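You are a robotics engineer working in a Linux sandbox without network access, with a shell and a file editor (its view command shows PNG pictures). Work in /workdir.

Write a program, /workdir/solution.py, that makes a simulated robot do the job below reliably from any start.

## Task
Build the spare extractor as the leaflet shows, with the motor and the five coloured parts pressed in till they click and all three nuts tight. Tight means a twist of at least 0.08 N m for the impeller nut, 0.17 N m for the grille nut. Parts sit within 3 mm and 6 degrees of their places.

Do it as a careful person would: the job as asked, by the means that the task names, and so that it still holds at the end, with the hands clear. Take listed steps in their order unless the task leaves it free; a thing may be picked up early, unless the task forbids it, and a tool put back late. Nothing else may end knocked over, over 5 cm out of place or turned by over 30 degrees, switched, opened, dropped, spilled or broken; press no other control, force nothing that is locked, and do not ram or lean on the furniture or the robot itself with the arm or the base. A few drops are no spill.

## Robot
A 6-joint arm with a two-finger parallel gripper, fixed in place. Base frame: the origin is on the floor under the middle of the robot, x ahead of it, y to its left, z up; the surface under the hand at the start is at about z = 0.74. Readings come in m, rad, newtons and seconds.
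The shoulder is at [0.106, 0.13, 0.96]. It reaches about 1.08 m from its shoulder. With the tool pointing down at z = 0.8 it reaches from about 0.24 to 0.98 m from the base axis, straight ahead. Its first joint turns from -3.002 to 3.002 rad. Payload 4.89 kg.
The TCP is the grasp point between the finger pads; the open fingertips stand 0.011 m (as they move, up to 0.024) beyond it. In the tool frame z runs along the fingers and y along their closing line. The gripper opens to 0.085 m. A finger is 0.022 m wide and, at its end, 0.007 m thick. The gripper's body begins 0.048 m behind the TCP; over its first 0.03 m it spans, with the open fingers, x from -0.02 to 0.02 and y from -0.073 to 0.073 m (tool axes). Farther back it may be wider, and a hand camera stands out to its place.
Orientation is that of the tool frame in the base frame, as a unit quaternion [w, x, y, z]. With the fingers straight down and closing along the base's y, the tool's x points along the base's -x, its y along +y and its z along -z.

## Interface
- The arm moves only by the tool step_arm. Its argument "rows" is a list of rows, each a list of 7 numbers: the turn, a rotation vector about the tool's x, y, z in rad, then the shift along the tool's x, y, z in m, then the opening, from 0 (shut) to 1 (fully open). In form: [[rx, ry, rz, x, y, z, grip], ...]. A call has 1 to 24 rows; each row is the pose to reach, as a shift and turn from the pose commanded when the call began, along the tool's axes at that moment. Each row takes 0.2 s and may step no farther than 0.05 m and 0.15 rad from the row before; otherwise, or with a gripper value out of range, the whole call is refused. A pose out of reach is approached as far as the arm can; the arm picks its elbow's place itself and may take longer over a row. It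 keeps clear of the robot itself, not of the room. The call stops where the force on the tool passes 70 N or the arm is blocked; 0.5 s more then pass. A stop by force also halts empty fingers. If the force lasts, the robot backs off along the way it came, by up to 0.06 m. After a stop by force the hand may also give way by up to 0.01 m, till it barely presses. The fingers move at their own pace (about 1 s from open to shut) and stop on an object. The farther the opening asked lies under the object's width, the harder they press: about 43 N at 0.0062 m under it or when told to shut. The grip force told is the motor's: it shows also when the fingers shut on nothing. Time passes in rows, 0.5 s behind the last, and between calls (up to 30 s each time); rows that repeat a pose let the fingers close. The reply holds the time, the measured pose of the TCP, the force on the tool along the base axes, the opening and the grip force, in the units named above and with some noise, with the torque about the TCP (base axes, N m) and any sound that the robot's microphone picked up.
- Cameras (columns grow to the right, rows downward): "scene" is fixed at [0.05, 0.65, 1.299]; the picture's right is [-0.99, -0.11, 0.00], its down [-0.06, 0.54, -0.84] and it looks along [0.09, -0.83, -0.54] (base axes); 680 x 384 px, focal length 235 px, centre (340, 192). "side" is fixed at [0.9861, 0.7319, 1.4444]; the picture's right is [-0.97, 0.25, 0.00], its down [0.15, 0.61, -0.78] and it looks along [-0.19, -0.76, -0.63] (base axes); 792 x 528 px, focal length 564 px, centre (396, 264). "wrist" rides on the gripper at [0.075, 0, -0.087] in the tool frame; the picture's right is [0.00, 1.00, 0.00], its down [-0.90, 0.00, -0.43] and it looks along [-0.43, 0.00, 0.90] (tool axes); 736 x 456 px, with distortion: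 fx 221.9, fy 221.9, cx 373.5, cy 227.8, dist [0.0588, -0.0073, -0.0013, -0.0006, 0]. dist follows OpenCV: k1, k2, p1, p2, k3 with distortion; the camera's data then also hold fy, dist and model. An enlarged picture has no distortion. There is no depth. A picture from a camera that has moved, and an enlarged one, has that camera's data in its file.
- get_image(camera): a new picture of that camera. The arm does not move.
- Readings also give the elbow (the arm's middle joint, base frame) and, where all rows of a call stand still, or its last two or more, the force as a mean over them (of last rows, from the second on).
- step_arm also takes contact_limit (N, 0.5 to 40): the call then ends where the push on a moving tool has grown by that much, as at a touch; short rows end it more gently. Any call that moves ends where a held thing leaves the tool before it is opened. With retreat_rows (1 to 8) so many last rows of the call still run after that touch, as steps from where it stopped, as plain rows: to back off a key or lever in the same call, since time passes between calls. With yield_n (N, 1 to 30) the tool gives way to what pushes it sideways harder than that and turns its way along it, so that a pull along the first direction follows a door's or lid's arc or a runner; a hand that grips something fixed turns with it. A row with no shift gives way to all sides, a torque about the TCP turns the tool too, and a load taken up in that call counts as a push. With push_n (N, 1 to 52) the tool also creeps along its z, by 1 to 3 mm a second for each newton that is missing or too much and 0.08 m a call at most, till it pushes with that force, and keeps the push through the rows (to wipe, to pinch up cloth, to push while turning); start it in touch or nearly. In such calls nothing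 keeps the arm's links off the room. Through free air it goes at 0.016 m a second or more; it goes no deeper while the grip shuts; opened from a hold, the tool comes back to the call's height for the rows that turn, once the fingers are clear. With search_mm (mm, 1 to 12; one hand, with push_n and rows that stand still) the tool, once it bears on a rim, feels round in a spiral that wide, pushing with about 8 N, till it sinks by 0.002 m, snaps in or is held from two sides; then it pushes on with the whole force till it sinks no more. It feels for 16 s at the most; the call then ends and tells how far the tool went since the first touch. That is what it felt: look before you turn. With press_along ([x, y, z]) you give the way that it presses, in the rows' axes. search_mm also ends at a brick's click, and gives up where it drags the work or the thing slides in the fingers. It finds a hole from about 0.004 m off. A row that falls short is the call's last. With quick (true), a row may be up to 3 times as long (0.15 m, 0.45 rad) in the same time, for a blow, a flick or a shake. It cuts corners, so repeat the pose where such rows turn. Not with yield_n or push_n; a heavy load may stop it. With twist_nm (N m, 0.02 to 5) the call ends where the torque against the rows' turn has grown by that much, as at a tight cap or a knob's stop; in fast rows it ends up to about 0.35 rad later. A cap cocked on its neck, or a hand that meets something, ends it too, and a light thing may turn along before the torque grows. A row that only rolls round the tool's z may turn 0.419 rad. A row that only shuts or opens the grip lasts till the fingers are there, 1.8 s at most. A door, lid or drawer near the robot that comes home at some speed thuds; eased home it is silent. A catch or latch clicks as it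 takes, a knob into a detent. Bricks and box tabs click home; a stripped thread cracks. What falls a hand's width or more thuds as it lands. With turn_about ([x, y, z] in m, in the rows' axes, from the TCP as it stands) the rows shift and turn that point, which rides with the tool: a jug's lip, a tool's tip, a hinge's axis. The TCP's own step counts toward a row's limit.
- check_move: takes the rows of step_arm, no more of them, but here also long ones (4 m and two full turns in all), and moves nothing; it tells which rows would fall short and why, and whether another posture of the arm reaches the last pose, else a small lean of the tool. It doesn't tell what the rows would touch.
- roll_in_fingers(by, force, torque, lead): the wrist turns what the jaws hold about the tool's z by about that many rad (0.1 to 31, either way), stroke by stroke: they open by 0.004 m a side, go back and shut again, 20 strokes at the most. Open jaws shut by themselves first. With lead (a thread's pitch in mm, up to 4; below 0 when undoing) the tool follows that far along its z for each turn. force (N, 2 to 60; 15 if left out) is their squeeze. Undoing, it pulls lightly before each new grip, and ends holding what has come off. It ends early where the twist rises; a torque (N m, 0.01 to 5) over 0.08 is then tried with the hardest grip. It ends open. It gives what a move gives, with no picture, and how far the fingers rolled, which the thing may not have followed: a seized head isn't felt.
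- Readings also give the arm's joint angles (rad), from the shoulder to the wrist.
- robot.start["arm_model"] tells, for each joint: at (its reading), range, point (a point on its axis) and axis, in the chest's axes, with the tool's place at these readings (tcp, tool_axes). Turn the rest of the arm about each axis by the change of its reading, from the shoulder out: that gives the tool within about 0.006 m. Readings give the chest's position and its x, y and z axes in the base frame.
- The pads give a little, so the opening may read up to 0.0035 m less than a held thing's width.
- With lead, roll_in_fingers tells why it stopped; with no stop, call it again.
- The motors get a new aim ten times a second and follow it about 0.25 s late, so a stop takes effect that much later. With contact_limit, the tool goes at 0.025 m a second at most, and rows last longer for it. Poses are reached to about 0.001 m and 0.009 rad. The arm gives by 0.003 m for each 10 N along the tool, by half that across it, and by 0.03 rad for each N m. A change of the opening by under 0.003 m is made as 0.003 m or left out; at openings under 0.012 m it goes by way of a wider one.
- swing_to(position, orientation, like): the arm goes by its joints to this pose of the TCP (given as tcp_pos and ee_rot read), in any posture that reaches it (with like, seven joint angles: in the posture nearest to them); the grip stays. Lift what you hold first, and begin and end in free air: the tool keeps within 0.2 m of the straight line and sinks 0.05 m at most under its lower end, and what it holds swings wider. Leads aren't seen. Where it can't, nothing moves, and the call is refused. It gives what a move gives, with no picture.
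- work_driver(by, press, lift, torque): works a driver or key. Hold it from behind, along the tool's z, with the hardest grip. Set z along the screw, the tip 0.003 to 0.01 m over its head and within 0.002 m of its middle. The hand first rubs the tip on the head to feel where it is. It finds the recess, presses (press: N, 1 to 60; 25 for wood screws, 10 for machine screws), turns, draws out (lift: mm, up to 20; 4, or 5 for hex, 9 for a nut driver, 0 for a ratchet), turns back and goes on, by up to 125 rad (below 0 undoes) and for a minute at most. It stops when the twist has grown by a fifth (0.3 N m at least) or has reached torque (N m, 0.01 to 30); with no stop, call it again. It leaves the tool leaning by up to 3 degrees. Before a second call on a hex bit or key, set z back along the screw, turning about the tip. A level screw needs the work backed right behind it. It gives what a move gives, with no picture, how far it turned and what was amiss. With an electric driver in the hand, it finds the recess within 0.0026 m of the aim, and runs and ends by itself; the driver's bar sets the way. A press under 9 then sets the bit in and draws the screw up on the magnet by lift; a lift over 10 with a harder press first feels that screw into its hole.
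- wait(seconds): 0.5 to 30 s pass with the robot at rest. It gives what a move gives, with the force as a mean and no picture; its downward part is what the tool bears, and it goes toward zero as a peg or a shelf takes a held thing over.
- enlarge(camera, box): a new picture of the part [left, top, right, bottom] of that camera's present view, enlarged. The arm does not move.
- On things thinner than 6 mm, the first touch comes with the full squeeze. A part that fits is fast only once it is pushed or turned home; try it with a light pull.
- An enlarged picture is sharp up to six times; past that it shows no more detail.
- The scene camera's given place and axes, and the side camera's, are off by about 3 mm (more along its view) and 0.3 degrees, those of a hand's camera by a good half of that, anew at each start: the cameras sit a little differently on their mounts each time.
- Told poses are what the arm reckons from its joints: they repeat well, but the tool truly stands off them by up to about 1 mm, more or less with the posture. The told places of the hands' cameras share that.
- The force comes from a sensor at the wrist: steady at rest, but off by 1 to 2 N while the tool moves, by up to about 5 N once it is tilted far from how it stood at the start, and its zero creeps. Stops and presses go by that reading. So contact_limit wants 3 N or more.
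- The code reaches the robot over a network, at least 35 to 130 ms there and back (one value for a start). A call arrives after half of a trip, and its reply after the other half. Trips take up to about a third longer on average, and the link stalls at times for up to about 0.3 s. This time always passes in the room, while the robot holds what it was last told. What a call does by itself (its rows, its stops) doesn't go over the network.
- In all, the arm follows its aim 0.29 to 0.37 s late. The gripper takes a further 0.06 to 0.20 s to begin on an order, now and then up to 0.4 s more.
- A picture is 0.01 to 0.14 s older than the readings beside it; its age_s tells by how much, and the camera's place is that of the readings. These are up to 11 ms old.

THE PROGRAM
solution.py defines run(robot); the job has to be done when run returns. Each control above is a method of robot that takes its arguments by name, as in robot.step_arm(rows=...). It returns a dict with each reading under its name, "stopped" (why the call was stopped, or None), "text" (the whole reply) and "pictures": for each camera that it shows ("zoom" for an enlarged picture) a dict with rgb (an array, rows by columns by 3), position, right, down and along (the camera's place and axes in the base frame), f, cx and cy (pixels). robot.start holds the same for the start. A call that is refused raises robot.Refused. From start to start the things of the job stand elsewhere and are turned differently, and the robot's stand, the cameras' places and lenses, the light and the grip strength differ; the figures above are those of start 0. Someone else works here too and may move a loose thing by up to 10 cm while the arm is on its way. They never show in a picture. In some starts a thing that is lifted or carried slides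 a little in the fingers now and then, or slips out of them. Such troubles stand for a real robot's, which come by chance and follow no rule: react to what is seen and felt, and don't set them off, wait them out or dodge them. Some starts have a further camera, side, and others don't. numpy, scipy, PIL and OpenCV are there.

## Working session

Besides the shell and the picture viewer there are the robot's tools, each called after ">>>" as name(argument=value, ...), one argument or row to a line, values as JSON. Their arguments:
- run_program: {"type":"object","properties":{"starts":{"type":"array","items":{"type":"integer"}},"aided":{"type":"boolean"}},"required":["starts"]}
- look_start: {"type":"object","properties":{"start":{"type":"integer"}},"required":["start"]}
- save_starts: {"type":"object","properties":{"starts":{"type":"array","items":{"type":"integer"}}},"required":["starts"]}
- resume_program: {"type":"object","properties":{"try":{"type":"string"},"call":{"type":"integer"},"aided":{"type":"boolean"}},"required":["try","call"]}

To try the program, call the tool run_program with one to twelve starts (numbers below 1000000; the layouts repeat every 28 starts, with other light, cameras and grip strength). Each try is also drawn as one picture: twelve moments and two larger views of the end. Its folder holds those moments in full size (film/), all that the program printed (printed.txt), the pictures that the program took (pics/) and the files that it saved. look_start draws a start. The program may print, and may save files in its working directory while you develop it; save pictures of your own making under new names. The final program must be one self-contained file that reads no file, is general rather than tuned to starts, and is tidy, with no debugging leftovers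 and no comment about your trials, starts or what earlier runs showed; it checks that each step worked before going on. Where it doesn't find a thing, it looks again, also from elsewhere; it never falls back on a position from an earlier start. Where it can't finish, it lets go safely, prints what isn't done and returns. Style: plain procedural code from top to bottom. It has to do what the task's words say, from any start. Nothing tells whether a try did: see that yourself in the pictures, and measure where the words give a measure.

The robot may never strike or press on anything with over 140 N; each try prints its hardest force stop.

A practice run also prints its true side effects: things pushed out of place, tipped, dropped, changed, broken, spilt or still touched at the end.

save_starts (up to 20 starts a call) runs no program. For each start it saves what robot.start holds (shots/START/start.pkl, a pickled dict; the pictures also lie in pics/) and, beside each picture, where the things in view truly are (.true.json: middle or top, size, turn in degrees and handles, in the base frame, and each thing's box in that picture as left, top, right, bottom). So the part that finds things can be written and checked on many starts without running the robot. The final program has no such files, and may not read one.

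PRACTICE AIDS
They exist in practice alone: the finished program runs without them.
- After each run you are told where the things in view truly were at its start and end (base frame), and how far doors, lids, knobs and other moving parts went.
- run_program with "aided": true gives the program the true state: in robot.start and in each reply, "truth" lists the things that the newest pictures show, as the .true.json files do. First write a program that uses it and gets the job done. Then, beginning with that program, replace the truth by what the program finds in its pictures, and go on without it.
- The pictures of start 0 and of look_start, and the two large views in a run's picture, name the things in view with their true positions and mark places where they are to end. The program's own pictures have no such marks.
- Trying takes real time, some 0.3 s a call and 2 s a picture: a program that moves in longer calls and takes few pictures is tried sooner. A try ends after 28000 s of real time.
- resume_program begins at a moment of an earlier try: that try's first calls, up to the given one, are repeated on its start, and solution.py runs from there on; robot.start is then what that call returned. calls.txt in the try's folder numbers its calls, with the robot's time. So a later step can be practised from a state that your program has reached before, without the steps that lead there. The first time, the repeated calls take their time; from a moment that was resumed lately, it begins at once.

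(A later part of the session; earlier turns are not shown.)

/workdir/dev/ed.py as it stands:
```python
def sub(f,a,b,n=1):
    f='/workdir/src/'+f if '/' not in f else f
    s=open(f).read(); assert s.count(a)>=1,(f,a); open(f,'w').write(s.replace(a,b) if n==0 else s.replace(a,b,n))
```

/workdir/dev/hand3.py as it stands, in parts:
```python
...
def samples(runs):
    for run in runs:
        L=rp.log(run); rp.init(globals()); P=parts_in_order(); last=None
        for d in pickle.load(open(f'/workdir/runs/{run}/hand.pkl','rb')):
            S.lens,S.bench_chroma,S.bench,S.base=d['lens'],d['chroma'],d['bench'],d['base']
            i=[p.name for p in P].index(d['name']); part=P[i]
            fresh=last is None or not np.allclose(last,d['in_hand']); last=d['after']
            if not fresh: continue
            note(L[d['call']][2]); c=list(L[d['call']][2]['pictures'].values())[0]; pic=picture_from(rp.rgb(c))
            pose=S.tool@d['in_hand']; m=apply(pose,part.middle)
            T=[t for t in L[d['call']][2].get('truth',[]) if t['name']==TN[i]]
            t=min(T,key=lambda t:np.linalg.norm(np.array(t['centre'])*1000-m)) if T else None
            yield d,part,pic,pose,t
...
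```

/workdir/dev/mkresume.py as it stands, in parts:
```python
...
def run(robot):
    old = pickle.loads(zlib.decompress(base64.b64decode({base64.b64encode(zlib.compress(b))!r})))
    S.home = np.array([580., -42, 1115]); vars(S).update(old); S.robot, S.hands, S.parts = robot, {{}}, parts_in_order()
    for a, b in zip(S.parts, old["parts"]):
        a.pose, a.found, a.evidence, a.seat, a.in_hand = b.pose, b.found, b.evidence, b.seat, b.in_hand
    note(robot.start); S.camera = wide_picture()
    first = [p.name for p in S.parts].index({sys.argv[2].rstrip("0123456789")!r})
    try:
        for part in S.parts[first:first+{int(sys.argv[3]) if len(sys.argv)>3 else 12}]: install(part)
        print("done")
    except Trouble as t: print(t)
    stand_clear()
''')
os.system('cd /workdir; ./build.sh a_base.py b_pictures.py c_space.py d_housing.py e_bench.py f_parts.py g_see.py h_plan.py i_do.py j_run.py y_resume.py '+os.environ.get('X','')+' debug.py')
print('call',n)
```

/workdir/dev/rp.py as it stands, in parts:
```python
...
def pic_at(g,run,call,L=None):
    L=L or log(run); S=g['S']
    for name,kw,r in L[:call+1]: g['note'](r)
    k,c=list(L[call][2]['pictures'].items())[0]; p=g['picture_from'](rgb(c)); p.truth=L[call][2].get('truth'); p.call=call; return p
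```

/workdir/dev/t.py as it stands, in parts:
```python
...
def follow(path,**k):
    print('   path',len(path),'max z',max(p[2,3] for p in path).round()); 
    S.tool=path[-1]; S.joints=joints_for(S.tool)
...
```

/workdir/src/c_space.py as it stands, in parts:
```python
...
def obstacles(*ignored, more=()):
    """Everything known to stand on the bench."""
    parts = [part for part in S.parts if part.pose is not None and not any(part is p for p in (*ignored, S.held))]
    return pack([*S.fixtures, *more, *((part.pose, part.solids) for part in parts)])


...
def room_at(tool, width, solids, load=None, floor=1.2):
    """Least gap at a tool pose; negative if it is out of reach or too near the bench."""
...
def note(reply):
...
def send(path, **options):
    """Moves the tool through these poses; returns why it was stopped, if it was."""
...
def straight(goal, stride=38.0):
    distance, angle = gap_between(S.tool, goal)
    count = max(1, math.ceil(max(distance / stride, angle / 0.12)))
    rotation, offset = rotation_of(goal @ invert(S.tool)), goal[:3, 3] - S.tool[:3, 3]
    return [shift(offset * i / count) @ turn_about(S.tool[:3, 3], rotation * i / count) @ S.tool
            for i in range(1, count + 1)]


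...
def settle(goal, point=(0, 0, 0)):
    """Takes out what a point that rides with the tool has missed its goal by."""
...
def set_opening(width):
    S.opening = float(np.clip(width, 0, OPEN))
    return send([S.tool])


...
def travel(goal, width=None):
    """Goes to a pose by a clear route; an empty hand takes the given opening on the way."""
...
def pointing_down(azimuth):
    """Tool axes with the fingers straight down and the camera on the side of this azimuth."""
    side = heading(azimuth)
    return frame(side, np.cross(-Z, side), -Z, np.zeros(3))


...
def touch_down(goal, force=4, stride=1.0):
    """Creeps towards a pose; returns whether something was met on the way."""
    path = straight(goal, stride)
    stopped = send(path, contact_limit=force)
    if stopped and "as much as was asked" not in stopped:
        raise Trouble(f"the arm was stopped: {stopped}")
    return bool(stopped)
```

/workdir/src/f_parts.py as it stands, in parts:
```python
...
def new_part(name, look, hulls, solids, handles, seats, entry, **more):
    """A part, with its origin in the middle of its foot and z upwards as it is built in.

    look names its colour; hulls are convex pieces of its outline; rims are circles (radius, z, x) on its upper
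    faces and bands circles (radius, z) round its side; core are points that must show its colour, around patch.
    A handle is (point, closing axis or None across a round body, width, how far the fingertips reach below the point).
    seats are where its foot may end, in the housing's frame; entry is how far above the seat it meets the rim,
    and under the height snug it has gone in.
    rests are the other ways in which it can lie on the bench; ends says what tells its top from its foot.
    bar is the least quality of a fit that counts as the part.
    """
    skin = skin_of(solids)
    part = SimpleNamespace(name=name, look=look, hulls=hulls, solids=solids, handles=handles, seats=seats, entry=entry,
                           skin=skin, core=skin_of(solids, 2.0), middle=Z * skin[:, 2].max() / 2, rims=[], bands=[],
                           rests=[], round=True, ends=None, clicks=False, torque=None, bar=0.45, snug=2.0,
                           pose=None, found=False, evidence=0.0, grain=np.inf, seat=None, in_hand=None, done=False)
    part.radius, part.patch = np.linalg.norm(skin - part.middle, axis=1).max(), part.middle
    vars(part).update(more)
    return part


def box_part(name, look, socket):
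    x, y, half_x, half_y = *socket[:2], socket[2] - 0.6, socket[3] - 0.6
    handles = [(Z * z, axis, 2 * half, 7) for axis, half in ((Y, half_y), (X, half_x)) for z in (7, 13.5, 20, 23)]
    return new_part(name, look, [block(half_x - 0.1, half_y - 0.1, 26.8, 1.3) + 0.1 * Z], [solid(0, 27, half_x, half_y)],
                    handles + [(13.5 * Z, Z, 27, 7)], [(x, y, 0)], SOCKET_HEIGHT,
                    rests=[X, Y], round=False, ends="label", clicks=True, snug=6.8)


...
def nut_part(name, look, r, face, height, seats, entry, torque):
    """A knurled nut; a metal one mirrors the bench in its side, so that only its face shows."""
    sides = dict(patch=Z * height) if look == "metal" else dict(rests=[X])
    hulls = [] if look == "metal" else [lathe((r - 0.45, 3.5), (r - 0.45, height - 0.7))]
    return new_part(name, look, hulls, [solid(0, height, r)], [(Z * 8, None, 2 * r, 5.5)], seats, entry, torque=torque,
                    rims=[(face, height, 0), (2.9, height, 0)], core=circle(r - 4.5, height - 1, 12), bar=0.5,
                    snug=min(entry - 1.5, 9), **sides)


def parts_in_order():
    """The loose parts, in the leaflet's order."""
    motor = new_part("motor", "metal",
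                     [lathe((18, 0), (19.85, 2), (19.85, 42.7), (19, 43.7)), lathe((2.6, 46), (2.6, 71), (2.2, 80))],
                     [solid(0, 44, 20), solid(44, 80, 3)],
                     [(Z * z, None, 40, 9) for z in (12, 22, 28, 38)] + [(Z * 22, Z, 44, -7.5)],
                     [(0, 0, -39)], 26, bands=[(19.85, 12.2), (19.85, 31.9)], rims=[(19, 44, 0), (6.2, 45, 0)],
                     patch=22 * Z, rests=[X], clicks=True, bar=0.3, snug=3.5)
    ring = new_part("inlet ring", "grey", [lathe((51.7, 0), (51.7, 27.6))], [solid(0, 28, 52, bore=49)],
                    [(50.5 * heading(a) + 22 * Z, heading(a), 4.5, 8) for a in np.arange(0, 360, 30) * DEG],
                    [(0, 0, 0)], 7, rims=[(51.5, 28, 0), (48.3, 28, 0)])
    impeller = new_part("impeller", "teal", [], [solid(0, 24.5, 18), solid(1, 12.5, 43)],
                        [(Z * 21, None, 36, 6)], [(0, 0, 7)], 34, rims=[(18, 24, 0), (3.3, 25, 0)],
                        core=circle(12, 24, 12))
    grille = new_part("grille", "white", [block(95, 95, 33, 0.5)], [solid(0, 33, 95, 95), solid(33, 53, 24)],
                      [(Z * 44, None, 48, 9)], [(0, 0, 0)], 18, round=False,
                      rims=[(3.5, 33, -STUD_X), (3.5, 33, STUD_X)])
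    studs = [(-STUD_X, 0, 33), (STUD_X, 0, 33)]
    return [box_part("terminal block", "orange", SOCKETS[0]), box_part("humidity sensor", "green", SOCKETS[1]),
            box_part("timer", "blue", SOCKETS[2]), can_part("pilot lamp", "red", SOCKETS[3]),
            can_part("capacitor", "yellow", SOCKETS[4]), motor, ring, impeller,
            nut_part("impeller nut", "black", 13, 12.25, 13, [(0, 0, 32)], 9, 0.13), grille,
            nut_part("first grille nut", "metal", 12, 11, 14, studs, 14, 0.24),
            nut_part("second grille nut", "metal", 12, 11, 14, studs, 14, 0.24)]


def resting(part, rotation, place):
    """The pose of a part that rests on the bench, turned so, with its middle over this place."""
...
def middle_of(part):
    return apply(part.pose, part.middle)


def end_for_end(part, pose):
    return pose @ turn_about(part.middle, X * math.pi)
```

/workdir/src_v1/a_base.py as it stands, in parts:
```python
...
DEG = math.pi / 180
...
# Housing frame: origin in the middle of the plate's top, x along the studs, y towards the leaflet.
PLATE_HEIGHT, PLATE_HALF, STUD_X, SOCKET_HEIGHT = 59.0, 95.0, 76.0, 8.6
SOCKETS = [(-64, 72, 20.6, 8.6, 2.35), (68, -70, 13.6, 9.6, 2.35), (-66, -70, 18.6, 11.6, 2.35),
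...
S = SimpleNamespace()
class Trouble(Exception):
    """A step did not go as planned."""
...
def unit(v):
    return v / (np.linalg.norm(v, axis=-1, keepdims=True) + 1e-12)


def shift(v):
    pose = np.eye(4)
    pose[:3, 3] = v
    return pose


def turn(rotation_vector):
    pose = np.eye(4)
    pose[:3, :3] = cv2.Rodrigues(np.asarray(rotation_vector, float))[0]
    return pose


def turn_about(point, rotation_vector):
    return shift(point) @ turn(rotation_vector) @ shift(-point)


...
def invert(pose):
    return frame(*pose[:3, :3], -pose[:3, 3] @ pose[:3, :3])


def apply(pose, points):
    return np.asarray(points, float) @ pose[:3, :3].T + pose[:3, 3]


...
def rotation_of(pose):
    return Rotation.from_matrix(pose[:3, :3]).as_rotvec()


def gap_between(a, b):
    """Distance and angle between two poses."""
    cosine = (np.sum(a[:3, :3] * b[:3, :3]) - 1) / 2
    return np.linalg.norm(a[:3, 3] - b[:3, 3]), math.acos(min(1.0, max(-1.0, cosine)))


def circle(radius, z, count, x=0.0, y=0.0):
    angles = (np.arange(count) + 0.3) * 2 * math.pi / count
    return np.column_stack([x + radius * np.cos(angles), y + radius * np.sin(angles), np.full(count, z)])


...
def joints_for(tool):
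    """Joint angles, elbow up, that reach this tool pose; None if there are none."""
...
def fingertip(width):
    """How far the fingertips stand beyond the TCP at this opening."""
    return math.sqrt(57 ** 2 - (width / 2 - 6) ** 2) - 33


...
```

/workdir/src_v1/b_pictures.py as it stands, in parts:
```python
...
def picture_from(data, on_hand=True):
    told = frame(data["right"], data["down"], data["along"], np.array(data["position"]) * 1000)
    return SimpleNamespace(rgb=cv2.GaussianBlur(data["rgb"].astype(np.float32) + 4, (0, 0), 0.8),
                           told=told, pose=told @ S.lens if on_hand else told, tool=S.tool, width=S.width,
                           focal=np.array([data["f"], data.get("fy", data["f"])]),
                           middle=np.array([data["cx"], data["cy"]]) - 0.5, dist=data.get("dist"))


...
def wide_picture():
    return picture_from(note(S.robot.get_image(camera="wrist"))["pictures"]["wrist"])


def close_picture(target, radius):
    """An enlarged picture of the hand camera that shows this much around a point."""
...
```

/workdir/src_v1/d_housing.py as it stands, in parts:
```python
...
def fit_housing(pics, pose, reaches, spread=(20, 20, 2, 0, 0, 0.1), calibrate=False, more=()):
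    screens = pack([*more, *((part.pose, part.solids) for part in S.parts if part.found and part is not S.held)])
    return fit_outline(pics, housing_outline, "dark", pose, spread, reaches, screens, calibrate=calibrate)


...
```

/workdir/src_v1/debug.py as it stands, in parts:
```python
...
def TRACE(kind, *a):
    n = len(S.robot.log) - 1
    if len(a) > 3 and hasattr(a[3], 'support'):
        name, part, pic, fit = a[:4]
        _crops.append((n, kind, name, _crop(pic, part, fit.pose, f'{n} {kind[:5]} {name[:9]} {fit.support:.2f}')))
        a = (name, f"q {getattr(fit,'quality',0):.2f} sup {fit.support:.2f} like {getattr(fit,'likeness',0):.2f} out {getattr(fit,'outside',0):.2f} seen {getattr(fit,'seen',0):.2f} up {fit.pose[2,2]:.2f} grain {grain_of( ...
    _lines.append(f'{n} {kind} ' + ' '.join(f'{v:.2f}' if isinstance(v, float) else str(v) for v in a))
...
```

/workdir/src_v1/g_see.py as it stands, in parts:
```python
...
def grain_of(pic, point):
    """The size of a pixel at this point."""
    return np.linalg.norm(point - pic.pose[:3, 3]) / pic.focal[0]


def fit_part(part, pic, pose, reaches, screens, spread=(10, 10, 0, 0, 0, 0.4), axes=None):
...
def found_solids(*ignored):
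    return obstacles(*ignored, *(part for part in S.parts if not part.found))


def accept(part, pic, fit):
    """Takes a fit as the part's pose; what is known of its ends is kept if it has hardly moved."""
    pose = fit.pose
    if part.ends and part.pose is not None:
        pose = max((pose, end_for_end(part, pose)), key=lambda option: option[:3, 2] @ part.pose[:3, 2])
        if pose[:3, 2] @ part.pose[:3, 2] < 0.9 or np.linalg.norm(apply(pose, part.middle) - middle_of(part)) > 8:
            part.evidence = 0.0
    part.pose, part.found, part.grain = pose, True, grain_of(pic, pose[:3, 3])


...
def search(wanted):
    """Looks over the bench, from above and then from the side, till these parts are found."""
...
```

```bash
cd /workdir/dev; python3 - <<'E'
s=open('hand3.py').read()
s=s.replace("note(L[d['call']][2]); c=list(L[d['call']][2]['pictures'].values())[0]; pic=picture_from(rp.rgb(c))","pic=rp.pic_at(sys.modules['why'].__dict__,run,d['call'],L)")
open('hand3.py','w').write(s)
E
python3 hand3.py 024_start0 024_start1 024_start2 024_start3 024_start6
```

```text
0   62 terminal |  57  1.4  0.5  0.1 |  87 -0.5  0.1  3.7 |  13  1.0  0.4  1.5  t  4.8 sup 0.91  #
0   84 terminal |  53  0.7 -0.6  0.1 |  50  0.6 -0.7  0.3 |  50  0.7 -0.7  0.3  t -1.9 sup 0.89  
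0  128 humidity |  49  0.2 -0.0  0.0 |  63 -2.0 -0.0  4.1 |   7  0.2 -0.0  0.1  t  1.1 sup 0.88  #
0  150 humidity |  42  0.4 -0.5  0.0 |  51  0.4 -0.5  0.0 |  51  0.2 -0.5  0.2  t  0.9 sup 0.90  
0  196 timer    |  82  0.9  0.0  0.0 | 105 -0.4 -0.0  3.1 |  14  1.0  0.1  0.9  t  4.6 sup 0.85  #
0  217 timer    |  82  0.7 -0.5 -0.1 |  59  1.0 -0.5 -0.7 |  58  1.1 -0.5 -0.7  t -0.5 sup 0.85  
0  251 pilot la |  56  0.0 -0.3 -0.1 |  67  0.8 -0.5 -1.3 |  45  0.1 -0.4 -0.3  t -2.9 sup 0.84  
0  270 pilot la |  62 -0.4 -0.3 -0.1 | 191 -6.9 -0.3 12.0 | 111  0.2 -0.1  2.5  t-32.2 sup 0.81  
0  293 pilot la |  43  0.1  0.1 -0.0 |  44  0.6  0.1 -0.8 |  44  1.4  0.2 -2.0  t -1.4 sup 0.86  
0  327 capacito |  70  0.0 -0.5 -0.1 |  59  0.5 -0.5 -0.7 |  50  0.0 -0.4  0.1  t -4.9 sup 0.87  
0  351 capacito |  53  0.3  0.2 -0.0 |  55  0.4  0.3 -0.2 |  57  0.4  0.3 -0.2  t  0.0 sup 0.87  
0  372 capacito |  65 -0.1  0.3 -0.0 |  66  0.3  0.3 -0.6 |  58 -0.1  0.3 -0.1  t  1.1 sup 0.83  
0  410 motor    | 286  1.4  0.2  0.0 | 284  1.5  0.2 -0.1 | 284  1.5  0.2 -0.1  t -0.0 sup 0.71  
0  434 motor    | 216  1.0  0.2  0.0 | 221  1.2  0.2 -0.3 | 216  1.4  0.2 -0.7  t -0.8 sup 0.61  
0  458 motor    | 263 -0.3  0.1 -0.2 | 213  0.3  0.1 -1.1 | 216  0.3  0.1 -1.1  t  0.3 sup 0.72  
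1   86 terminal |  74  2.5  0.8  0.1 |  91  0.0  0.2  4.9 |  11  1.6  0.5  2.3  t  5.2 sup 0.85  #
1  107 terminal |  32  0.1  0.3  0.0 |  34  0.1  0.3  0.1 |  33  0.1  0.2  0.1  t -0.6 sup 0.92  
1  147 humidity |  52 -0.8  0.6 -0.0 |  91 -1.8  0.5  2.1 |  20 -0.8  0.6  0.7  t  3.8 sup 0.90  
1  172 humidity |  70 -0.1  0.7 -0.0 |  53  0.3  0.7 -0.7 |  51  0.0  0.7 -0.4  t  1.2 sup 0.89  
1  214 timer    |  59  0.0  0.6 -0.0 |  54  0.1  0.6 -0.2 |  54  0.3  0.6 -0.2  t -1.4 sup 0.90  
1  241 timer    |  77  0.3  0.2  0.1 |  97 -1.0  0.1  3.0 |  18  0.2  0.2  1.0  t  4.4 sup 0.87  #
1  266 timer    |  37 -0.4  0.1 -0.1 |  36 -0.3  0.2 -0.2 |  36 -0.3  0.2 -0.2  t  0.5 sup 0.92  
1  302 pilot la |  54 -0.6  0.8 -0.0 |  53 -0.6  0.8 -0.1 |  44 -1.5  0.8  1.3  t -3.8 sup 0.90  
1  321 pilot la |  95  1.3  0.8  0.1 | 132 -5.9  0.5 13.7 | 157 -1.6  0.7  5.8  t  6.8 sup 0.74  
1  343 pilot la |  63 -0.1  0.9 -0.0 |  63 -0.1  0.9  0.0 |  60 -1.6  0.9  2.1  t  2.7 sup 0.82  
1  372 capacito |  99 -0.4  0.6 -0.1 |  44  0.6  1.0 -1.6 | 201 -1.4  0.7  1.1  t -7.2 sup 0.82 * 
1  396 capacito |  70  0.5  0.8 -0.0 | 197 -5.9  0.1 12.6 |  58  0.5  0.9  0.0  t -0.9 sup 0.83  
1  415 capacito |  76  0.0  0.8 -0.0 |  63  0.6  0.8 -1.0 |  52 -0.9  0.8  1.0  t  4.4 sup 0.84  
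1  456 motor    | 213  0.1  0.4  0.0 | 220  0.1  0.4  0.1 | 208  0.2  0.5 -0.1  t -1.3 sup 0.65  
1  480 motor    | 231  0.5  0.5 -0.1 | 222 -0.3  0.6  1.3 | 426  1.9  0.6 -3.3  t -5.1 sup 0.58  
1  504 motor    | 267 -0.2  0.3 -0.1 | 226  0.3  0.3 -1.0 | 227  0.3  0.3 -1.0  t  0.3 sup 0.71  
1  539 inlet ri | 185 -1.6  1.4 -0.1 | 175 -1.6  1.5 -0.3 | 177 -1.6  1.5 -0.3  t  0.2 sup 0.77  
1  566 impeller |  40  0.7  0.6  0.0 |  40  0.3  0.6  0.6 |  44 -0.1  0.6  1.1  t -0.7 sup 0.87  
1  595 impeller | 159 -0.2  0.8 -0.0 | 150  0.1  0.8 -0.4 | 135  0.4  0.8 -0.8  t  1.8 sup 0.86  
1  639 grille   |  44 -0.9  1.1  0.1 |  38 -0.9  1.1  0.0 |  38 -1.0  1.1  0.0  t  0.2 sup 0.96  
1  662 grille   | 121 -0.1  0.6  0.4 |  63 -0.0  0.7  0.8 |  64 -0.0  0.6  0.8  t  0.3 sup 0.80  
1  803 grille   |  88  0.4  1.0 -0.2 |  80  0.4  1.0 -0.3 |  79  0.4  1.0 -0.3  t -0.2 sup 0.85  
1  950 grille   |  76  0.4  0.6 -0.0 |  67  0.4  0.6 -0.1 |  68  0.4  0.6 -0.1  t  0.2 sup 0.89  
1 1092 grille   |  66 -0.1  1.0 -0.0 |  67 -0.1  1.0  0.0 |  67 -0.1  1.0  0.0  t -0.1 sup 0.89  
1 1252 grille   |  79  0.4  0.9  0.0 |  69  0.4  0.9 -0.1 |  69  0.4  0.9 -0.1  t  0.3 sup 0.88  
1 1288 first gr |  16  0.3  0.9  0.0 |  23  0.4  0.9 -0.1 |  23  0.5  0.9 -0.1  t  0.1 sup 0.92  
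1 1334 second g |  61 -2.0  0.5 -0.1 |  62 -0.9  0.6 -1.5 |  65 -0.9  0.6 -1.5  t -0.1 sup 0.85  
1 1356 second g |  29  0.3  0.9 -0.0 |  29  0.4  0.9 -0.2 |  29  0.2  0.9 -0.0  t -0.4 sup 0.93  
2   64 terminal |  40 -0.0 -0.4 -0.1 |  34  0.2 -0.4 -0.4 |  34  0.1 -0.4 -0.2  t -0.7 sup 0.94  
2   86 terminal |  74  1.1 -0.4 -0.0 | 107  0.8 -0.3  0.7 |  57  1.2 -0.4 -0.1  t -1.4 sup 0.88  
2  107 terminal |  54 -0.3  0.2 -0.1 |  16  0.2  0.2 -1.3 |  15  0.3  0.2 -1.3  t -0.5 sup 0.84 * 
2  166 humidity |  84  1.1 -0.8  0.1 |  68 -2.5 -0.1  7.2 |  60  0.5 -0.8  1.3  t  1.3 sup 0.81  
2  188 humidity |  29 -0.3 -0.0 -0.0 |  24  0.0 -0.0 -0.5 |  23 -0.2 -0.0 -0.2  t  0.7 sup 0.94  
2  229 timer    |  58 -0.7  0.2 -0.1 |  44 -0.5  0.3 -0.4 |  46 -0.5  0.3 -0.4  t -0.3 sup 0.93  
2  248 timer    |  48  0.8 -0.5 -0.1 |  46  1.2 -0.5 -0.8 |  38  0.9 -0.5 -0.3  t -1.5 sup 0.93  
2  265 timer    |  36  0.6  0.4  0.1 |  37  0.5  0.4  0.2 |  36  0.5  0.4  0.3  t  0.4 sup 0.94  
2  304 pilot la |  56 -0.6  0.0 -0.1 |  36  0.4 -0.1 -1.6 |  33  0.2 -0.0 -1.4  t -0.6 sup 0.82  
2  325 pilot la |  73  1.9 -0.4  0.0 |  78  2.0 -0.4 -0.0 |  76  2.0 -0.4 -0.1  t  0.2 sup 0.80  
2  347 pilot la |  57 -0.2 -0.1 -0.0 |  54  0.1 -0.1 -0.4 |  58  2.1 -0.2 -3.3  t -3.1 sup 0.80  
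2  386 capacito |  43 -0.2 -0.4  0.0 |  49 -0.3 -0.3  0.1 |  48 -0.3 -0.3  0.2  t  0.6 sup 0.92  
2  406 capacito |  53  1.7 -0.7  0.1 |  52  1.5 -0.7  0.4 |  52  1.5 -0.7  0.4  t  0.0 sup 0.90  
2  429 capacito |  81 -0.1 -0.6  0.0 |  77 -0.2 -0.6  0.1 |  77 -0.7 -0.6  0.9  t  1.5 sup 0.81  
2  465 motor    | 212  1.7 -0.6 -0.2 | 201  1.1 -0.6  1.2 | 202  1.1 -0.6  1.2  t -0.2 sup 0.62  
2  486 motor    | 252  0.7  0.1 -0.0 | 252  0.9  0.1 -0.3 | 247  0.9  0.1 -0.3  t  0.2 sup 0.73  
3   71 terminal |  46 -0.9 -1.0 -0.1 |  41 -0.7 -1.0 -0.5 |  41 -0.8 -1.0 -0.2  t -0.7 sup 0.92  
3   94 terminal |  73  0.4 -0.4 -0.0 |  87 -0.8 -0.2  2.5 |  19  0.3 -0.3  0.7  t  4.3 sup 0.87  #
3  117 terminal |  78  0.8 -0.6 -0.1 |  58  1.2 -0.6 -0.7 |  57  1.3 -0.6 -0.6  t -1.7 sup 0.83  
3  161 humidity | 218  1.3 -0.8  0.1 |  60 -0.8 -0.7  4.0 |  55 -1.2 -0.7  4.5  t  1.3 sup 0.44 * 
3  185 humidity |  77  2.3 -0.7  0.1 |  79 -1.8  0.0  7.9 |  71  1.7 -0.7  1.1  t -0.3 sup 0.82  
3  203 humidity |  37  0.7 -0.1  0.0 |  35  0.9 -0.1 -0.3 |  32  0.8 -0.1 -0.1  t  0.9 sup 0.92  
3  236 timer    |  80 -0.0 -0.8  0.2 |  46 -0.4 -0.8  0.9 |  45 -0.5 -0.8  1.0  t -1.2 sup 0.84  
3  257 timer    | 112  0.6 -0.0  0.1 |  85 -0.1  0.0  1.5 |  84 -0.0  0.0  1.3  t  0.3 sup 0.76  
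3  281 timer    |  61  0.9 -0.2 -0.1 |  29  1.3 -0.2 -0.7 |  29  1.3 -0.2 -0.7  t -0.1 sup 0.88  
3  321 pilot la | 104 -0.3 -0.9 -0.1 |  31  1.4 -1.2 -2.5 | 134 -1.0 -0.8  0.7  t 13.5 sup 0.82 * 
3  342 pilot la |  81  1.7 -1.0  0.0 | 159 -4.7 -0.5 12.4 |  82  1.5 -0.9  0.4  t -2.5 sup 0.79  
3  362 pilot la |  73 -0.6 -0.6 -0.0 |  69 -0.3 -0.6 -0.4 |  66 -1.5 -0.6  1.1  t  2.0 sup 0.81  
3  396 capacito |  80 -0.6 -1.0 -0.1 |  65 -0.1 -1.0 -0.9 |  63 -0.4 -1.0 -0.4  t -3.2 sup 0.84  
3  418 capacito |  74  1.0 -1.0  0.0 | 225 -5.3 -0.2 12.3 | 128  0.4 -0.9  1.6  t  4.1 sup 0.83  
3  439 capacito |  94 -0.5 -1.0 -0.1 |  80  0.2 -1.0 -1.2 |  69 -1.4 -1.0  0.9  t  4.8 sup 0.78  
3  474 motor    | 281 -1.6 -0.6 -0.3 | 216 -1.0 -0.6 -1.0 | 214 -1.0 -0.6 -1.0  t -0.3 sup 0.72  
3  494 motor    | 226  1.1 -0.5  0.1 | 235  0.8 -0.5  0.8 | 232  0.6 -0.5  1.3  t  1.0 sup 0.60  
3  519 motor    | 240 -0.6 -0.9 -0.1 | 231 -0.3 -0.9 -0.6 | 393  1.6 -0.9 -4.5  t -8.3 sup 0.74  
3  556 inlet ri | 154 -0.5 -1.6 -0.1 | 323 -0.4 -1.3  0.9 | 314 -0.3 -1.3  0.8  t  1.3 sup 0.81  
3  580 impeller |  28  0.1 -1.0  0.0 |  30 -0.1 -1.0  0.2 |  31 -0.1 -1.0  0.3  t -0.1 sup 0.94  
3  619 impeller | 158  0.0 -0.9 -0.1 | 141  0.5 -0.9 -0.6 | 134  0.7 -1.0 -1.0  t  1.6 sup 0.85  
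3  662 grille   |  16  0.7 -0.4 -0.1 |  15  0.7 -0.4 -0.1 |  15  0.7 -0.4 -0.1  t -0.2 sup 0.99  
3  685 first gr |  19 -0.3 -0.9 -0.0 |  14  0.1 -0.9 -0.5 |  14  0.3 -0.9 -0.6  t  0.3 sup 0.93  
3  725 second g |  34 -0.3 -0.8 -0.0 |  25  0.4 -0.8 -0.9 |  25  0.2 -0.8 -0.7  t -0.5 sup 0.90  
6   86 terminal |  45 -0.8  0.2  0.0 |  65 -1.1  0.1  0.5 |  53 -1.2  0.1  0.7  t -2.6 sup 0.93  
6  106 terminal |  62  0.0  0.5 -0.0 |  80 -2.3 -0.1  4.5 |  18 -0.4  0.3  1.4  t  5.3 sup 0.89  
6  126 terminal |  53 -0.1  0.6 -0.0 |  72 -2.7 -0.1  5.0 |  16 -0.7  0.4  1.7  t  4.7 sup 0.92  
6  149 terminal |  67 -0.1  0.2 -0.0 | 119 -2.2 -0.2  4.2 |  18 -0.6  0.1  1.5  t  5.2 sup 0.88  
6  174 terminal |  86 -0.3  0.7 -0.0 |  67 -2.6  0.0  4.4 |  16 -0.6  0.5  1.1  t  4.9 sup 0.83  #
6  194 terminal |  63  0.0  0.3 -0.0 |  87 -2.5 -0.2  5.0 |  20 -0.5  0.2  1.8  t  5.2 sup 0.88  
6  211 terminal |  78  0.4 -0.1  0.1 | 119 -2.1 -0.1  5.1 |  22 -0.4 -0.1  2.3  t  5.2 sup 0.82  #
```

```bash
cd /workdir; rm -rf src_v2; cp -r src src_v2; cat > src/i_do.py <<'E'


# ---------------------------------------------------------------- taking and setting down

def held_pose(part):
    return S.tool @ part.in_hand


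def height_over(tool):
    return S.tool[2, 3] - tool[2, 3]


def back_off():
    """Goes back the way that leads into free air."""
    while S.retreat:
        follow(straight(S.retreat[0], 12))
        S.retreat.pop(0)


def ease_off():
    """Draws the tool's aim back till it barely presses."""
    for _ in range(4):
        excess = S.force - S.unloaded
        excess[2] = max(0, excess[2] - 2)
        if np.linalg.norm(excess) < 2.5:
            break
        send([shift(excess * [0.08, 0.08, 0.33]) @ S.tool] * 3)


def lower(tool, force=4):
    """Goes straight down by touch to the level of a tool pose; returns how far above it something was met."""
    touch_down(shift(-(height_over(tool) + 3) * Z) @ S.tool, force)
    return height_over(tool)


def check_grip(part, width):
    if not -3.8 < S.width - width < 1.5:
        raise Trouble(f"the {part.name} is not between the fingers")


def take_hold(part, stop, tool):
    """Goes down from above a part to this tool pose and shuts the jaws on it."""
    S.retreat, S.release, S.unloaded = [shift(stop.empty) @ tool], stop.opening, S.force
    if touch_down(shift(unit(stop.empty) * 2) @ tool, 8, 4):
        raise Trouble(f"the hand met something on its way to the {part.name}")
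    settle(tool)
    set_opening(stop.width - 7)
    follow([S.tool])
    TRACE("grip", part.name, S.width, stop.width, S.force)
    check_grip(part, stop.width)


def pick(part, stop):
    """Takes a part by a planned grasp, after a last look from just above it."""
    travel(shift(stop.empty) @ stop.tool, stop.opening)
    settle(shift(stop.empty) @ stop.tool)
    pic = close_picture(middle_of(part), 1.3 * part.radius + 6)
    fit = fit_part(part, pic, part.pose, (3, 1.5, 1), found_solids(part), (2, 2, 0.3, 0, 0, 0.05))
    grip = apply(invert(part.pose) @ stop.tool, Z * fingertip(stop.width))
    offset = (apply(fit.pose, grip) - apply(part.pose, grip)) * [1, 1, 0]
    TRACE("hover", part.name, part, pic, fit, offset)
    if fit.seen > 0.25 and (fit.likeness < 0.5 or fit.quality < 0.4 * part.bar or np.linalg.norm(offset) > 4):
        raise Trouble(f"the {part.name} has moved")
    tool = shift(offset) @ stop.tool
    take_hold(part, stop, tool)
    part.in_hand, S.held, S.grip = invert(stop.tool) @ stop.pose, part, S.width
    S.retreat = [shift(stop.loaded) @ tool]
    back_off()
    check_grip(part, stop.width)


def see_in_hand(part):
    """Measures how a part sits between the fingers; it counts as slid or tipped only if that fits far better."""
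    pose = held_pose(part)
    pic = close_picture(apply(pose, part.middle), 1.2 * part.radius + 4)
    screens, axes = obstacles(), S.tool[:3, :3]
    firm = fit_part(part, pic, pose, (2, 1, 0.7), screens, (0.8, 0.6, 0.15, 0.004, 0.012, 0.012), axes)
    slid, tipped = (fit_part(part, pic, pose, (6, 3, 1.5, 0.7), screens, (4, 0.6, 4, 0.004, tilt, 0.012), axes)
                    for tilt in (0.012, 0.2))
    fit = slid if slid.misfit < 0.5 * firm.misfit - 20 else firm
    if gap_between(tipped.pose, pose)[1] > 8 * DEG and tipped.misfit < 0.5 * fit.misfit - 20:
        fit = tipped
    TRACE("inhand", part.name, part, pic, fit, (apply(fit.pose, part.middle) - apply(pose, part.middle)) @ axes, round(firm.misfit), round(slid.misfit), round(tipped.misfit), "firm" if fit is firm else "SLID" if fit is slid else "TIPPED")
    if fit.support > 0.3:
        part.in_hand = invert(S.tool) @ fit.pose


def let_go(stop):
    """Eases the push, opens the jaws and draws the hand back."""
    ease_off()
    S.held, S.retreat, S.release = None, [shift(stop.empty) @ S.tool], stop.opening
    set_opening(stop.opening)
    back_off()


def set_down(part, stop):
    """Sets the held part down on the bench."""
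    travel(shift(stop.loaded) @ stop.tool)
    check_grip(part, stop.width)
    see_in_hand(part)
    tool = stop.pose @ invert(part.in_hand)
    if room_at(tool, S.width, obstacles(), floor=0.3) < 1:
        tool = stop.tool
    S.retreat, S.release = [shift(stop.loaded) @ tool], stop.opening
    follow(straight(S.retreat[0]))
    if not touch_down(shift(6 * Z) @ tool, 6, 4):
        settle(shift(6 * Z) @ tool)
    S.unloaded = S.force
    height = lower(tool)
    TRACE("setdown", part.name, height)
    if height > 8:
        raise Trouble(f"the {part.name} met something above the bench")
    part.pose, part.found = resting(part, stop.pose, apply(held_pose(part), part.middle)), True
    let_go(stop)


# ---------------------------------------------------------------- building in

def push(force, aim, **options):
    """Presses straight down while the tool goes to its aim."""
    stopped = send([aim] * 6, push_n=force, press_along=[float(v) for v in -S.tool[2, :3]], **options)
    TRACE("push", force, S.tool[:3, 3] - S.housing[:3, 3], S.force, stopped)


def press(forces, tool):
    """Presses ever harder, and without straying sideways, till a click is heard; returns the height left."""
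    start = S.tool[:3, 3]
    for force in forces:
        if S.clicked and height_over(tool) < 1.8 or force > 25 and height_over(tool) > SOCKET_HEIGHT - 1.2:
            break
        stray = S.tool[:3, 3] - start - 0.1 * (S.force - S.unloaded)
        push(force, shift(-stray * [1, 1, 0]) @ S.tool)
    return height_over(tool)


def seat_in_view(part, stop):
    """The pose of a part's seat as the hand camera sees the housing from here."""
    radius = 105 if part.seats[0][:2] == (0, 0) or part.torque else 45
    pic = close_picture(apply(S.housing, [*stop.seat[:2], 0]), radius)
    screens = [(held_pose(part), part.solids)]
    fit = fit_housing([pic], S.housing, (2, 1, 0.7), (1, 1, 0.15, 0, 0, 0.002), more=screens)
    pose = fit.pose @ invert(S.housing) @ stop.pose
    TRACE("seat", part.name, f"sup {fit.support:.2f} share {fit.share:.2f}", pose[:3, 3] - stop.pose[:3, 3])
    return pose if fit.support > 0.4 else stop.pose


def feel_in(part, tool):
    """Lowers the held part, and feels round for the hole wherever it catches; returns the height left."""
    before, height = np.inf, lower(tool)
    TRACE("touch", part.name, height)
    while part.snug < height < before - 1:
        push(8, S.tool, search_mm=4)
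        send([turn_about(apply(held_pose(part), part.middle), rotation_of(tool @ invert(S.tool))) @ S.tool] * 3)
        ease_off()
        before, height = height, lower(tool, 7)
        TRACE("feel", part.name, height, S.tool[:2, 3] - tool[:2, 3], rotation_of(tool @ invert(S.tool)) / DEG, S.force)
    return height


def hook_in(part, tool):
    """Dips the held side of the ring into the collar, draws it to the wall and lets the far side down."""
    seat = tool @ part.in_hand
    out = unit((tool - seat)[:3, 3] * [1, 1, 0])
    lean, foot = np.cross(Z, out) * 4.5 * DEG, seat[:3, 3] + 52 * out
    leaning = turn_about(foot, lean) @ tool
    follow(straight(shift((part.entry + 3) * Z - 1.5 * out) @ leaning))
    touch_down(shift(3.5 * Z - 1.5 * out) @ leaning)
    TRACE("hook1", height_over(leaning), S.force)
    touch_down(shift(3 * out) @ S.tool, 3)
    TRACE("hook2", (S.tool - leaning)[:3, 3] @ out, S.force)
    lower(leaning, 6)
    TRACE("hook3", height_over(leaning), S.force)
    ease_off()
    touch_down(turn_about(apply(S.tool @ invert(leaning), foot), -lean) @ S.tool, 6, 0.5)
    part.top = apply(invert(seat), seat[:3, 3] - 50.5 * out + 28 * Z)
    return lower(tool)


def insert(part, stop):
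    """Brings the held part into its socket or on to its pin; returns the tool pose at which it would be home."""
    travel(shift(stop.loaded + Z * (part.entry + 4)) @ stop.tool)
    check_grip(part, stop.width)
    see_in_hand(part)
    above = shift(Z * (part.entry + 4))
    tool = stop.pose @ invert(part.in_hand)
    if room_at(tool, stop.opening, obstacles()) < 0.3 or joints_for(shift(stop.loaded) @ above @ tool) is None:
        raise Trouble(f"the {part.name} has slid too far in the fingers")
    follow(straight(shift(stop.loaded) @ above @ tool))
    S.retreat, S.release = [above @ tool, shift(stop.loaded) @ above @ tool], stop.opening
    follow(straight(shift(unit(stop.loaded) * 8) @ above @ tool, 12))
    seat = stop.pose if "grille" in part.name else seat_in_view(part, stop)
    for x, y in ((0, 0), (0, 0), (1.2, 0), (-1.2, 0), (0, 1.2), (0, -1.2), (2.5, 0), (-2.5, 0)):
        check_grip(part, stop.width)
        see_in_hand(part)
        tool = shift(S.tool[:3, :2] @ [x, y] * [1, 1, 0]) @ seat @ invert(part.in_hand)
        settle(above @ tool, part.in_hand[:3, 3])
        S.unloaded = S.force
        if part.ends:
            lower(tool)
            TRACE("touch", part.name, height_over(tool))
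            height = press((10, 18), tool)
        else:
            height = (hook_in if part.look == "grey" else feel_in)(part, tool)
        ease_off()
        TRACE("insert", part.name, x, y, height, S.tool[:2, 3] - tool[:2, 3], S.force)
        if S.clicked or height < part.snug:
            return shift((S.tool - tool)[:3, 3] * [1, 1, 0]) @ tool
        follow(straight(shift(Z * max(4, part.entry + 4 - height)) @ S.tool, 5))
    raise Trouble(f"the {part.name} did not go in")


def screw_home(part, tool):
    """Turns a nut that stands on its thread till it is tight; tool is the hand's pose when it is home."""
    height, stops = height_over(tool), 0
    for _ in range(9):
        reply = note(S.robot.roll_in_fingers(by=25, force=15, torque=part.torque, lead=PITCH))
        S.opening = S.width
        rolled = float(re.search(r"fingers rolled: ([-\d.]+)", reply["text"]).group(1))
        height = max(0.3, height - PITCH * rolled / (2 * math.pi))
        TRACE("roll", part.name, rolled, height, S.tool[:3, 3] - tool[:3, 3], reply["stopped"])
        stops = stops + 1 if "torque asked for" in (reply["stopped"] or "") else 0
        part.tight = stops > 1 and rolled < 0.6
        if part.tight:
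            break
        settle(shift(Z * height) @ tool)


def build_in(part, stop):
    """Sets the held part into the housing, screws it down if it is a nut, and lets go of it."""
    S.clicked = False
    stop.tool = insert(part, stop)
    part.pose, part.seat, part.stop, part.tight, S.held = stop.tool @ part.in_hand, stop.seat, stop, False, None
    if part.torque:
        screw_home(part, stop.tool)
    let_go(stop)


def pressing_pose(point, opening):
    """A free tool pose whose fingertips rest on a point."""
    solids, options = obstacles(), []
    for azimuth, tilt in itertools.product(np.arange(0, 360, 15) * DEG, (0, 8, 16, 24)):
        tool = pointing_down(azimuth) @ turn(Y * tilt * DEG)
        tool[:3, 3] = point - apply(tool, [-11 * np.sign(tool[2, 0].round(2)), 0, fingertip(opening)])
        joints = joints_for(shift(Z * 35) @ tool)
        if joints is not None and joints[2] > 0.25:
            options.append((tilt + abs(joints - S.joints).sum(), tool))
    for _, tool in sorted(options, key=lambda option: option[0]):
        if min(room_at(shift(Z * lift) @ tool, opening, solids) for lift in (12, 25)) > 3:
            return tool
    raise Trouble("there is no room to press")


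def feel_top(part):
    """Sets the fingertips on a part's top, and presses if it has to click; returns how far it is from home."""
    tool = pressing_pose(apply(part.pose, part.top), part.straddle)
    travel(shift(Z * 35) @ tool, part.straddle)
    S.retreat, S.release, S.unloaded = [shift(Z * 35) @ tool], part.straddle, S.force
    if not touch_down(shift(Z * 11) @ tool, 6, 4):
        settle(shift(Z * 11) @ tool)
        S.unloaded = S.force
        lower(tool)
    TRACE("top", part.name, height_over(tool), S.clicked)
    height = press((10, 18, 25, 32, 39, 46, 52) if part.clicks and height_over(tool) > -2.5 else (), tool)
    ease_off()
    back_off()
    TRACE("pressed", part.name, height, S.clicked)
    return height


def take_back(part, height):
    """Takes a part that stands this far above its seat out of the housing again."""
    stop = part.stop
    tool = shift(Z * height) @ stop.tool
    travel(shift(stop.empty) @ tool, stop.opening)
    take_hold(part, stop, tool)
    for _ in range(3 if part.torque else 0):
        reply = note(S.robot.roll_in_fingers(by=-25, force=30, lead=-PITCH))
        TRACE("unroll", S.width, height_over(tool), reply["text"][:300])
        if S.width < stop.width + 1:
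            break
    set_opening(stop.width - 7)
    follow(straight(shift(Z * max(part.entry + 4, height + 4)) @ stop.tool, 4))
    check_grip(part, stop.width)
    part.seat, S.held, S.grip, S.retreat = None, part, S.width, [shift(stop.loaded) @ S.tool]


def make_sure(part):
    """Checks by touch that a part is down and fast; if it is not, it is taken out again."""
    height = feel_top(part)
    if height < -2.5:
        part.seat, part.found, part.evidence = None, False, 0.0
        raise Trouble(f"the {part.name} is not in its seat")
    if height > 1.8 or part.clicks and not S.clicked or part.torque and not part.tight:
        take_back(part, 0 if part.look == "grey" else max(0, height))
        if part.ends and height <= 1.8:
            part.in_hand, part.evidence = end_for_end(part, part.in_hand), 1.4
        raise Trouble(f"the {part.name} did not go home")
E
python3 - <<'E'
import sys; sys.path.insert(0,'/workdir/dev')
from ed import sub
sub('a_base.py','PLATE_HEIGHT, PLATE_HALF, STUD_X, SOCKET_HEIGHT = 59.0, 95.0, 76.0, 8.6','PLATE_HEIGHT, PLATE_HALF, STUD_X, SOCKET_HEIGHT, PITCH = 59.0, 95.0, 76.0, 8.6, 0.8')
sub('f_parts.py','''    bar is the least quality of a fit that counts as the part.
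''','''    bar is the least quality of a fit that counts as the part.
    top is where the fingertips feel or press it, opened by straddle.
''')
sub('f_parts.py','''torque=None, bar=0.45, snug=2.0,
                           pose=None, found=False, evidence=0.0, grain=np.inf, seat=None, in_hand=None, done=False)''','''torque=None, bar=0.45, snug=2.0,
                           top=Z * solids[0][2] * 2, straddle=0, pose=None, found=False, evidence=0.0, in_hand=None,
                           seat=None, stop=None, tight=False, done=False)''')
sub('f_parts.py','snug=6.8','snug=7.2',0)
sub('f_parts.py','snug=min(entry - 1.5, 9), **sides)','snug=min(entry - 1.5, 9), straddle=17, **sides)')
sub('f_parts.py','bar=0.3, snug=3.5)','bar=0.3, snug=3.5, straddle=17)')
sub('f_parts.py','core=circle(12, 24, 12))','core=circle(12, 24, 12), straddle=17)')
sub('f_parts.py','18, round=False,','18, round=False, top=53 * Z,')
sub('g_see.py','part.pose, part.found, part.grain = pose, True, grain_of(pic, pose[:3, 3])','part.pose, part.found = pose, True')
sub('g_see.py','def accept(part, pic, fit):','def accept(part, fit):')
sub('g_see.py','accept(part, pic, fit)','accept(part, fit)')
E
grep -n "\.grain" src/[a-j]*.py; cat > src/z_exp.py <<'E'


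_hook = hook_in
def hook_in(part, tool):
    for x, y in ((0, 0), (1, 0), (-1, 0), (0, 1), (0, -1), (.8, .8), (-.8, -.8), (0, 0)):
        t = shift([x, y, 0]) @ tool
        h = _hook(part, t)
        wide_picture()
        T = [v for v in S.robot.truth if v['name'] == 'inlet ring'][0]
        TRACE("EXP", x, y, h, S.tool[:2, 3] - tool[:2, 3], S.force - S.unloaded, T['tilt'], T['centre'][2])
        ease_off()
        follow(straight(shift(Z * 11) @ S.tool, 5))
    return _hook(part, tool)
_make_sure = make_sure
_once = set()
def make_sure(part):
    if part.name in ("impeller", "impeller nut") and part.name not in _once:
        _once.add(part.name); height = feel_top(part); take_back(part, max(0, height)); raise Trouble("test")
    _make_sure(part)
E
sed -i 's/a.pose, a.found, a.evidence, a.seat, a.in_hand = b.pose, b.found, b.evidence, b.seat, b.in_hand/a.pose, a.found, a.evidence, a.seat, a.in_hand, a.stop, a.tight = b.pose, b.found, b.evidence, b.seat, b.in_hand, getattr(b, "stop", None), getattr(b, "tight", False)/' dev/mkresume.py; X=z_exp.py python3 dev/mkresume.py 024_start3 motor2
```

```text
1830 /workdir/solution.py
call 502
```

>>> resume_program(
  try="024_start3",
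  call=502,
  aided=true,
)

```text
start 3: the program ran to its end; ended at 2429 s after 471 calls; force stops 0; side effects: none; picture: runs/026_start3/film.png
truly, at the start (base frame, m): inlet ring middle [0.455, -0.469, 0.754], turned 95.0 degrees; fan impeller middle [0.526, -0.311, 0.752], turned 42.0 degrees; fan grille middle [1.002, 0.02, 0.766], turned -120.0 degrees; timer module middle [0.692, -0.539, 0.751], turned -35.0 degrees; humidity sensor middle [0.788, -0.343, 0.749], turned -106.0 degrees; terminal block middle [0.358, -0.374, 0.748], turned -36.0 degrees; motor capacitor middle [0.752, 0.082, 0.75], turned 61.0 degrees; pilot lamp middle [0.737, -0.066, 0.747], turned 72.0 degrees; fan motor middle [0.607, -0.129, 0.76], turned 96.0 degrees; impeller nut middle [0.489, -0.234, 0.746], turned -113.0 degrees; grille nut middle [0.848, -0.165, 0.747], turned -16.0 degrees; grille nut middle [0.839, -0.061, 0.747], turned 75.0 degrees
truly, at the end (base frame, m): inlet ring middle [0.729, -0.233, 0.813], turned 129.0 degrees; fan impeller middle [0.73, -0.232, 0.819], turned 48.0 degrees; fan grille middle [0.729, -0.234, 0.825], turned -135.0 degrees; timer module middle [0.726, -0.137, 0.813], turned 45.0 degrees; humidity sensor middle [0.631, -0.232, 0.813], turned -135.0 degrees; terminal block middle [0.825, -0.239, 0.813], turned 45.0 degrees; motor capacitor middle [0.728, -0.329, 0.812], turned 108.0 degrees; pilot lamp middle [0.675, -0.18, 0.813], turned 102.0 degrees; impeller nut middle [0.728, -0.233, 0.838], turned -114.0 degrees; grille nut middle [0.675, -0.287, 0.839], turned -118.0 degrees; grille nut middle [0.782, -0.18, 0.839], turned 75.0 degrees; extractor fan leaflet middle [1.003, -0.401, 0.873], turned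 -118.0 degrees
test
test
done
calls 472 pictures 63 robot time 2428.9 cpu 10
```

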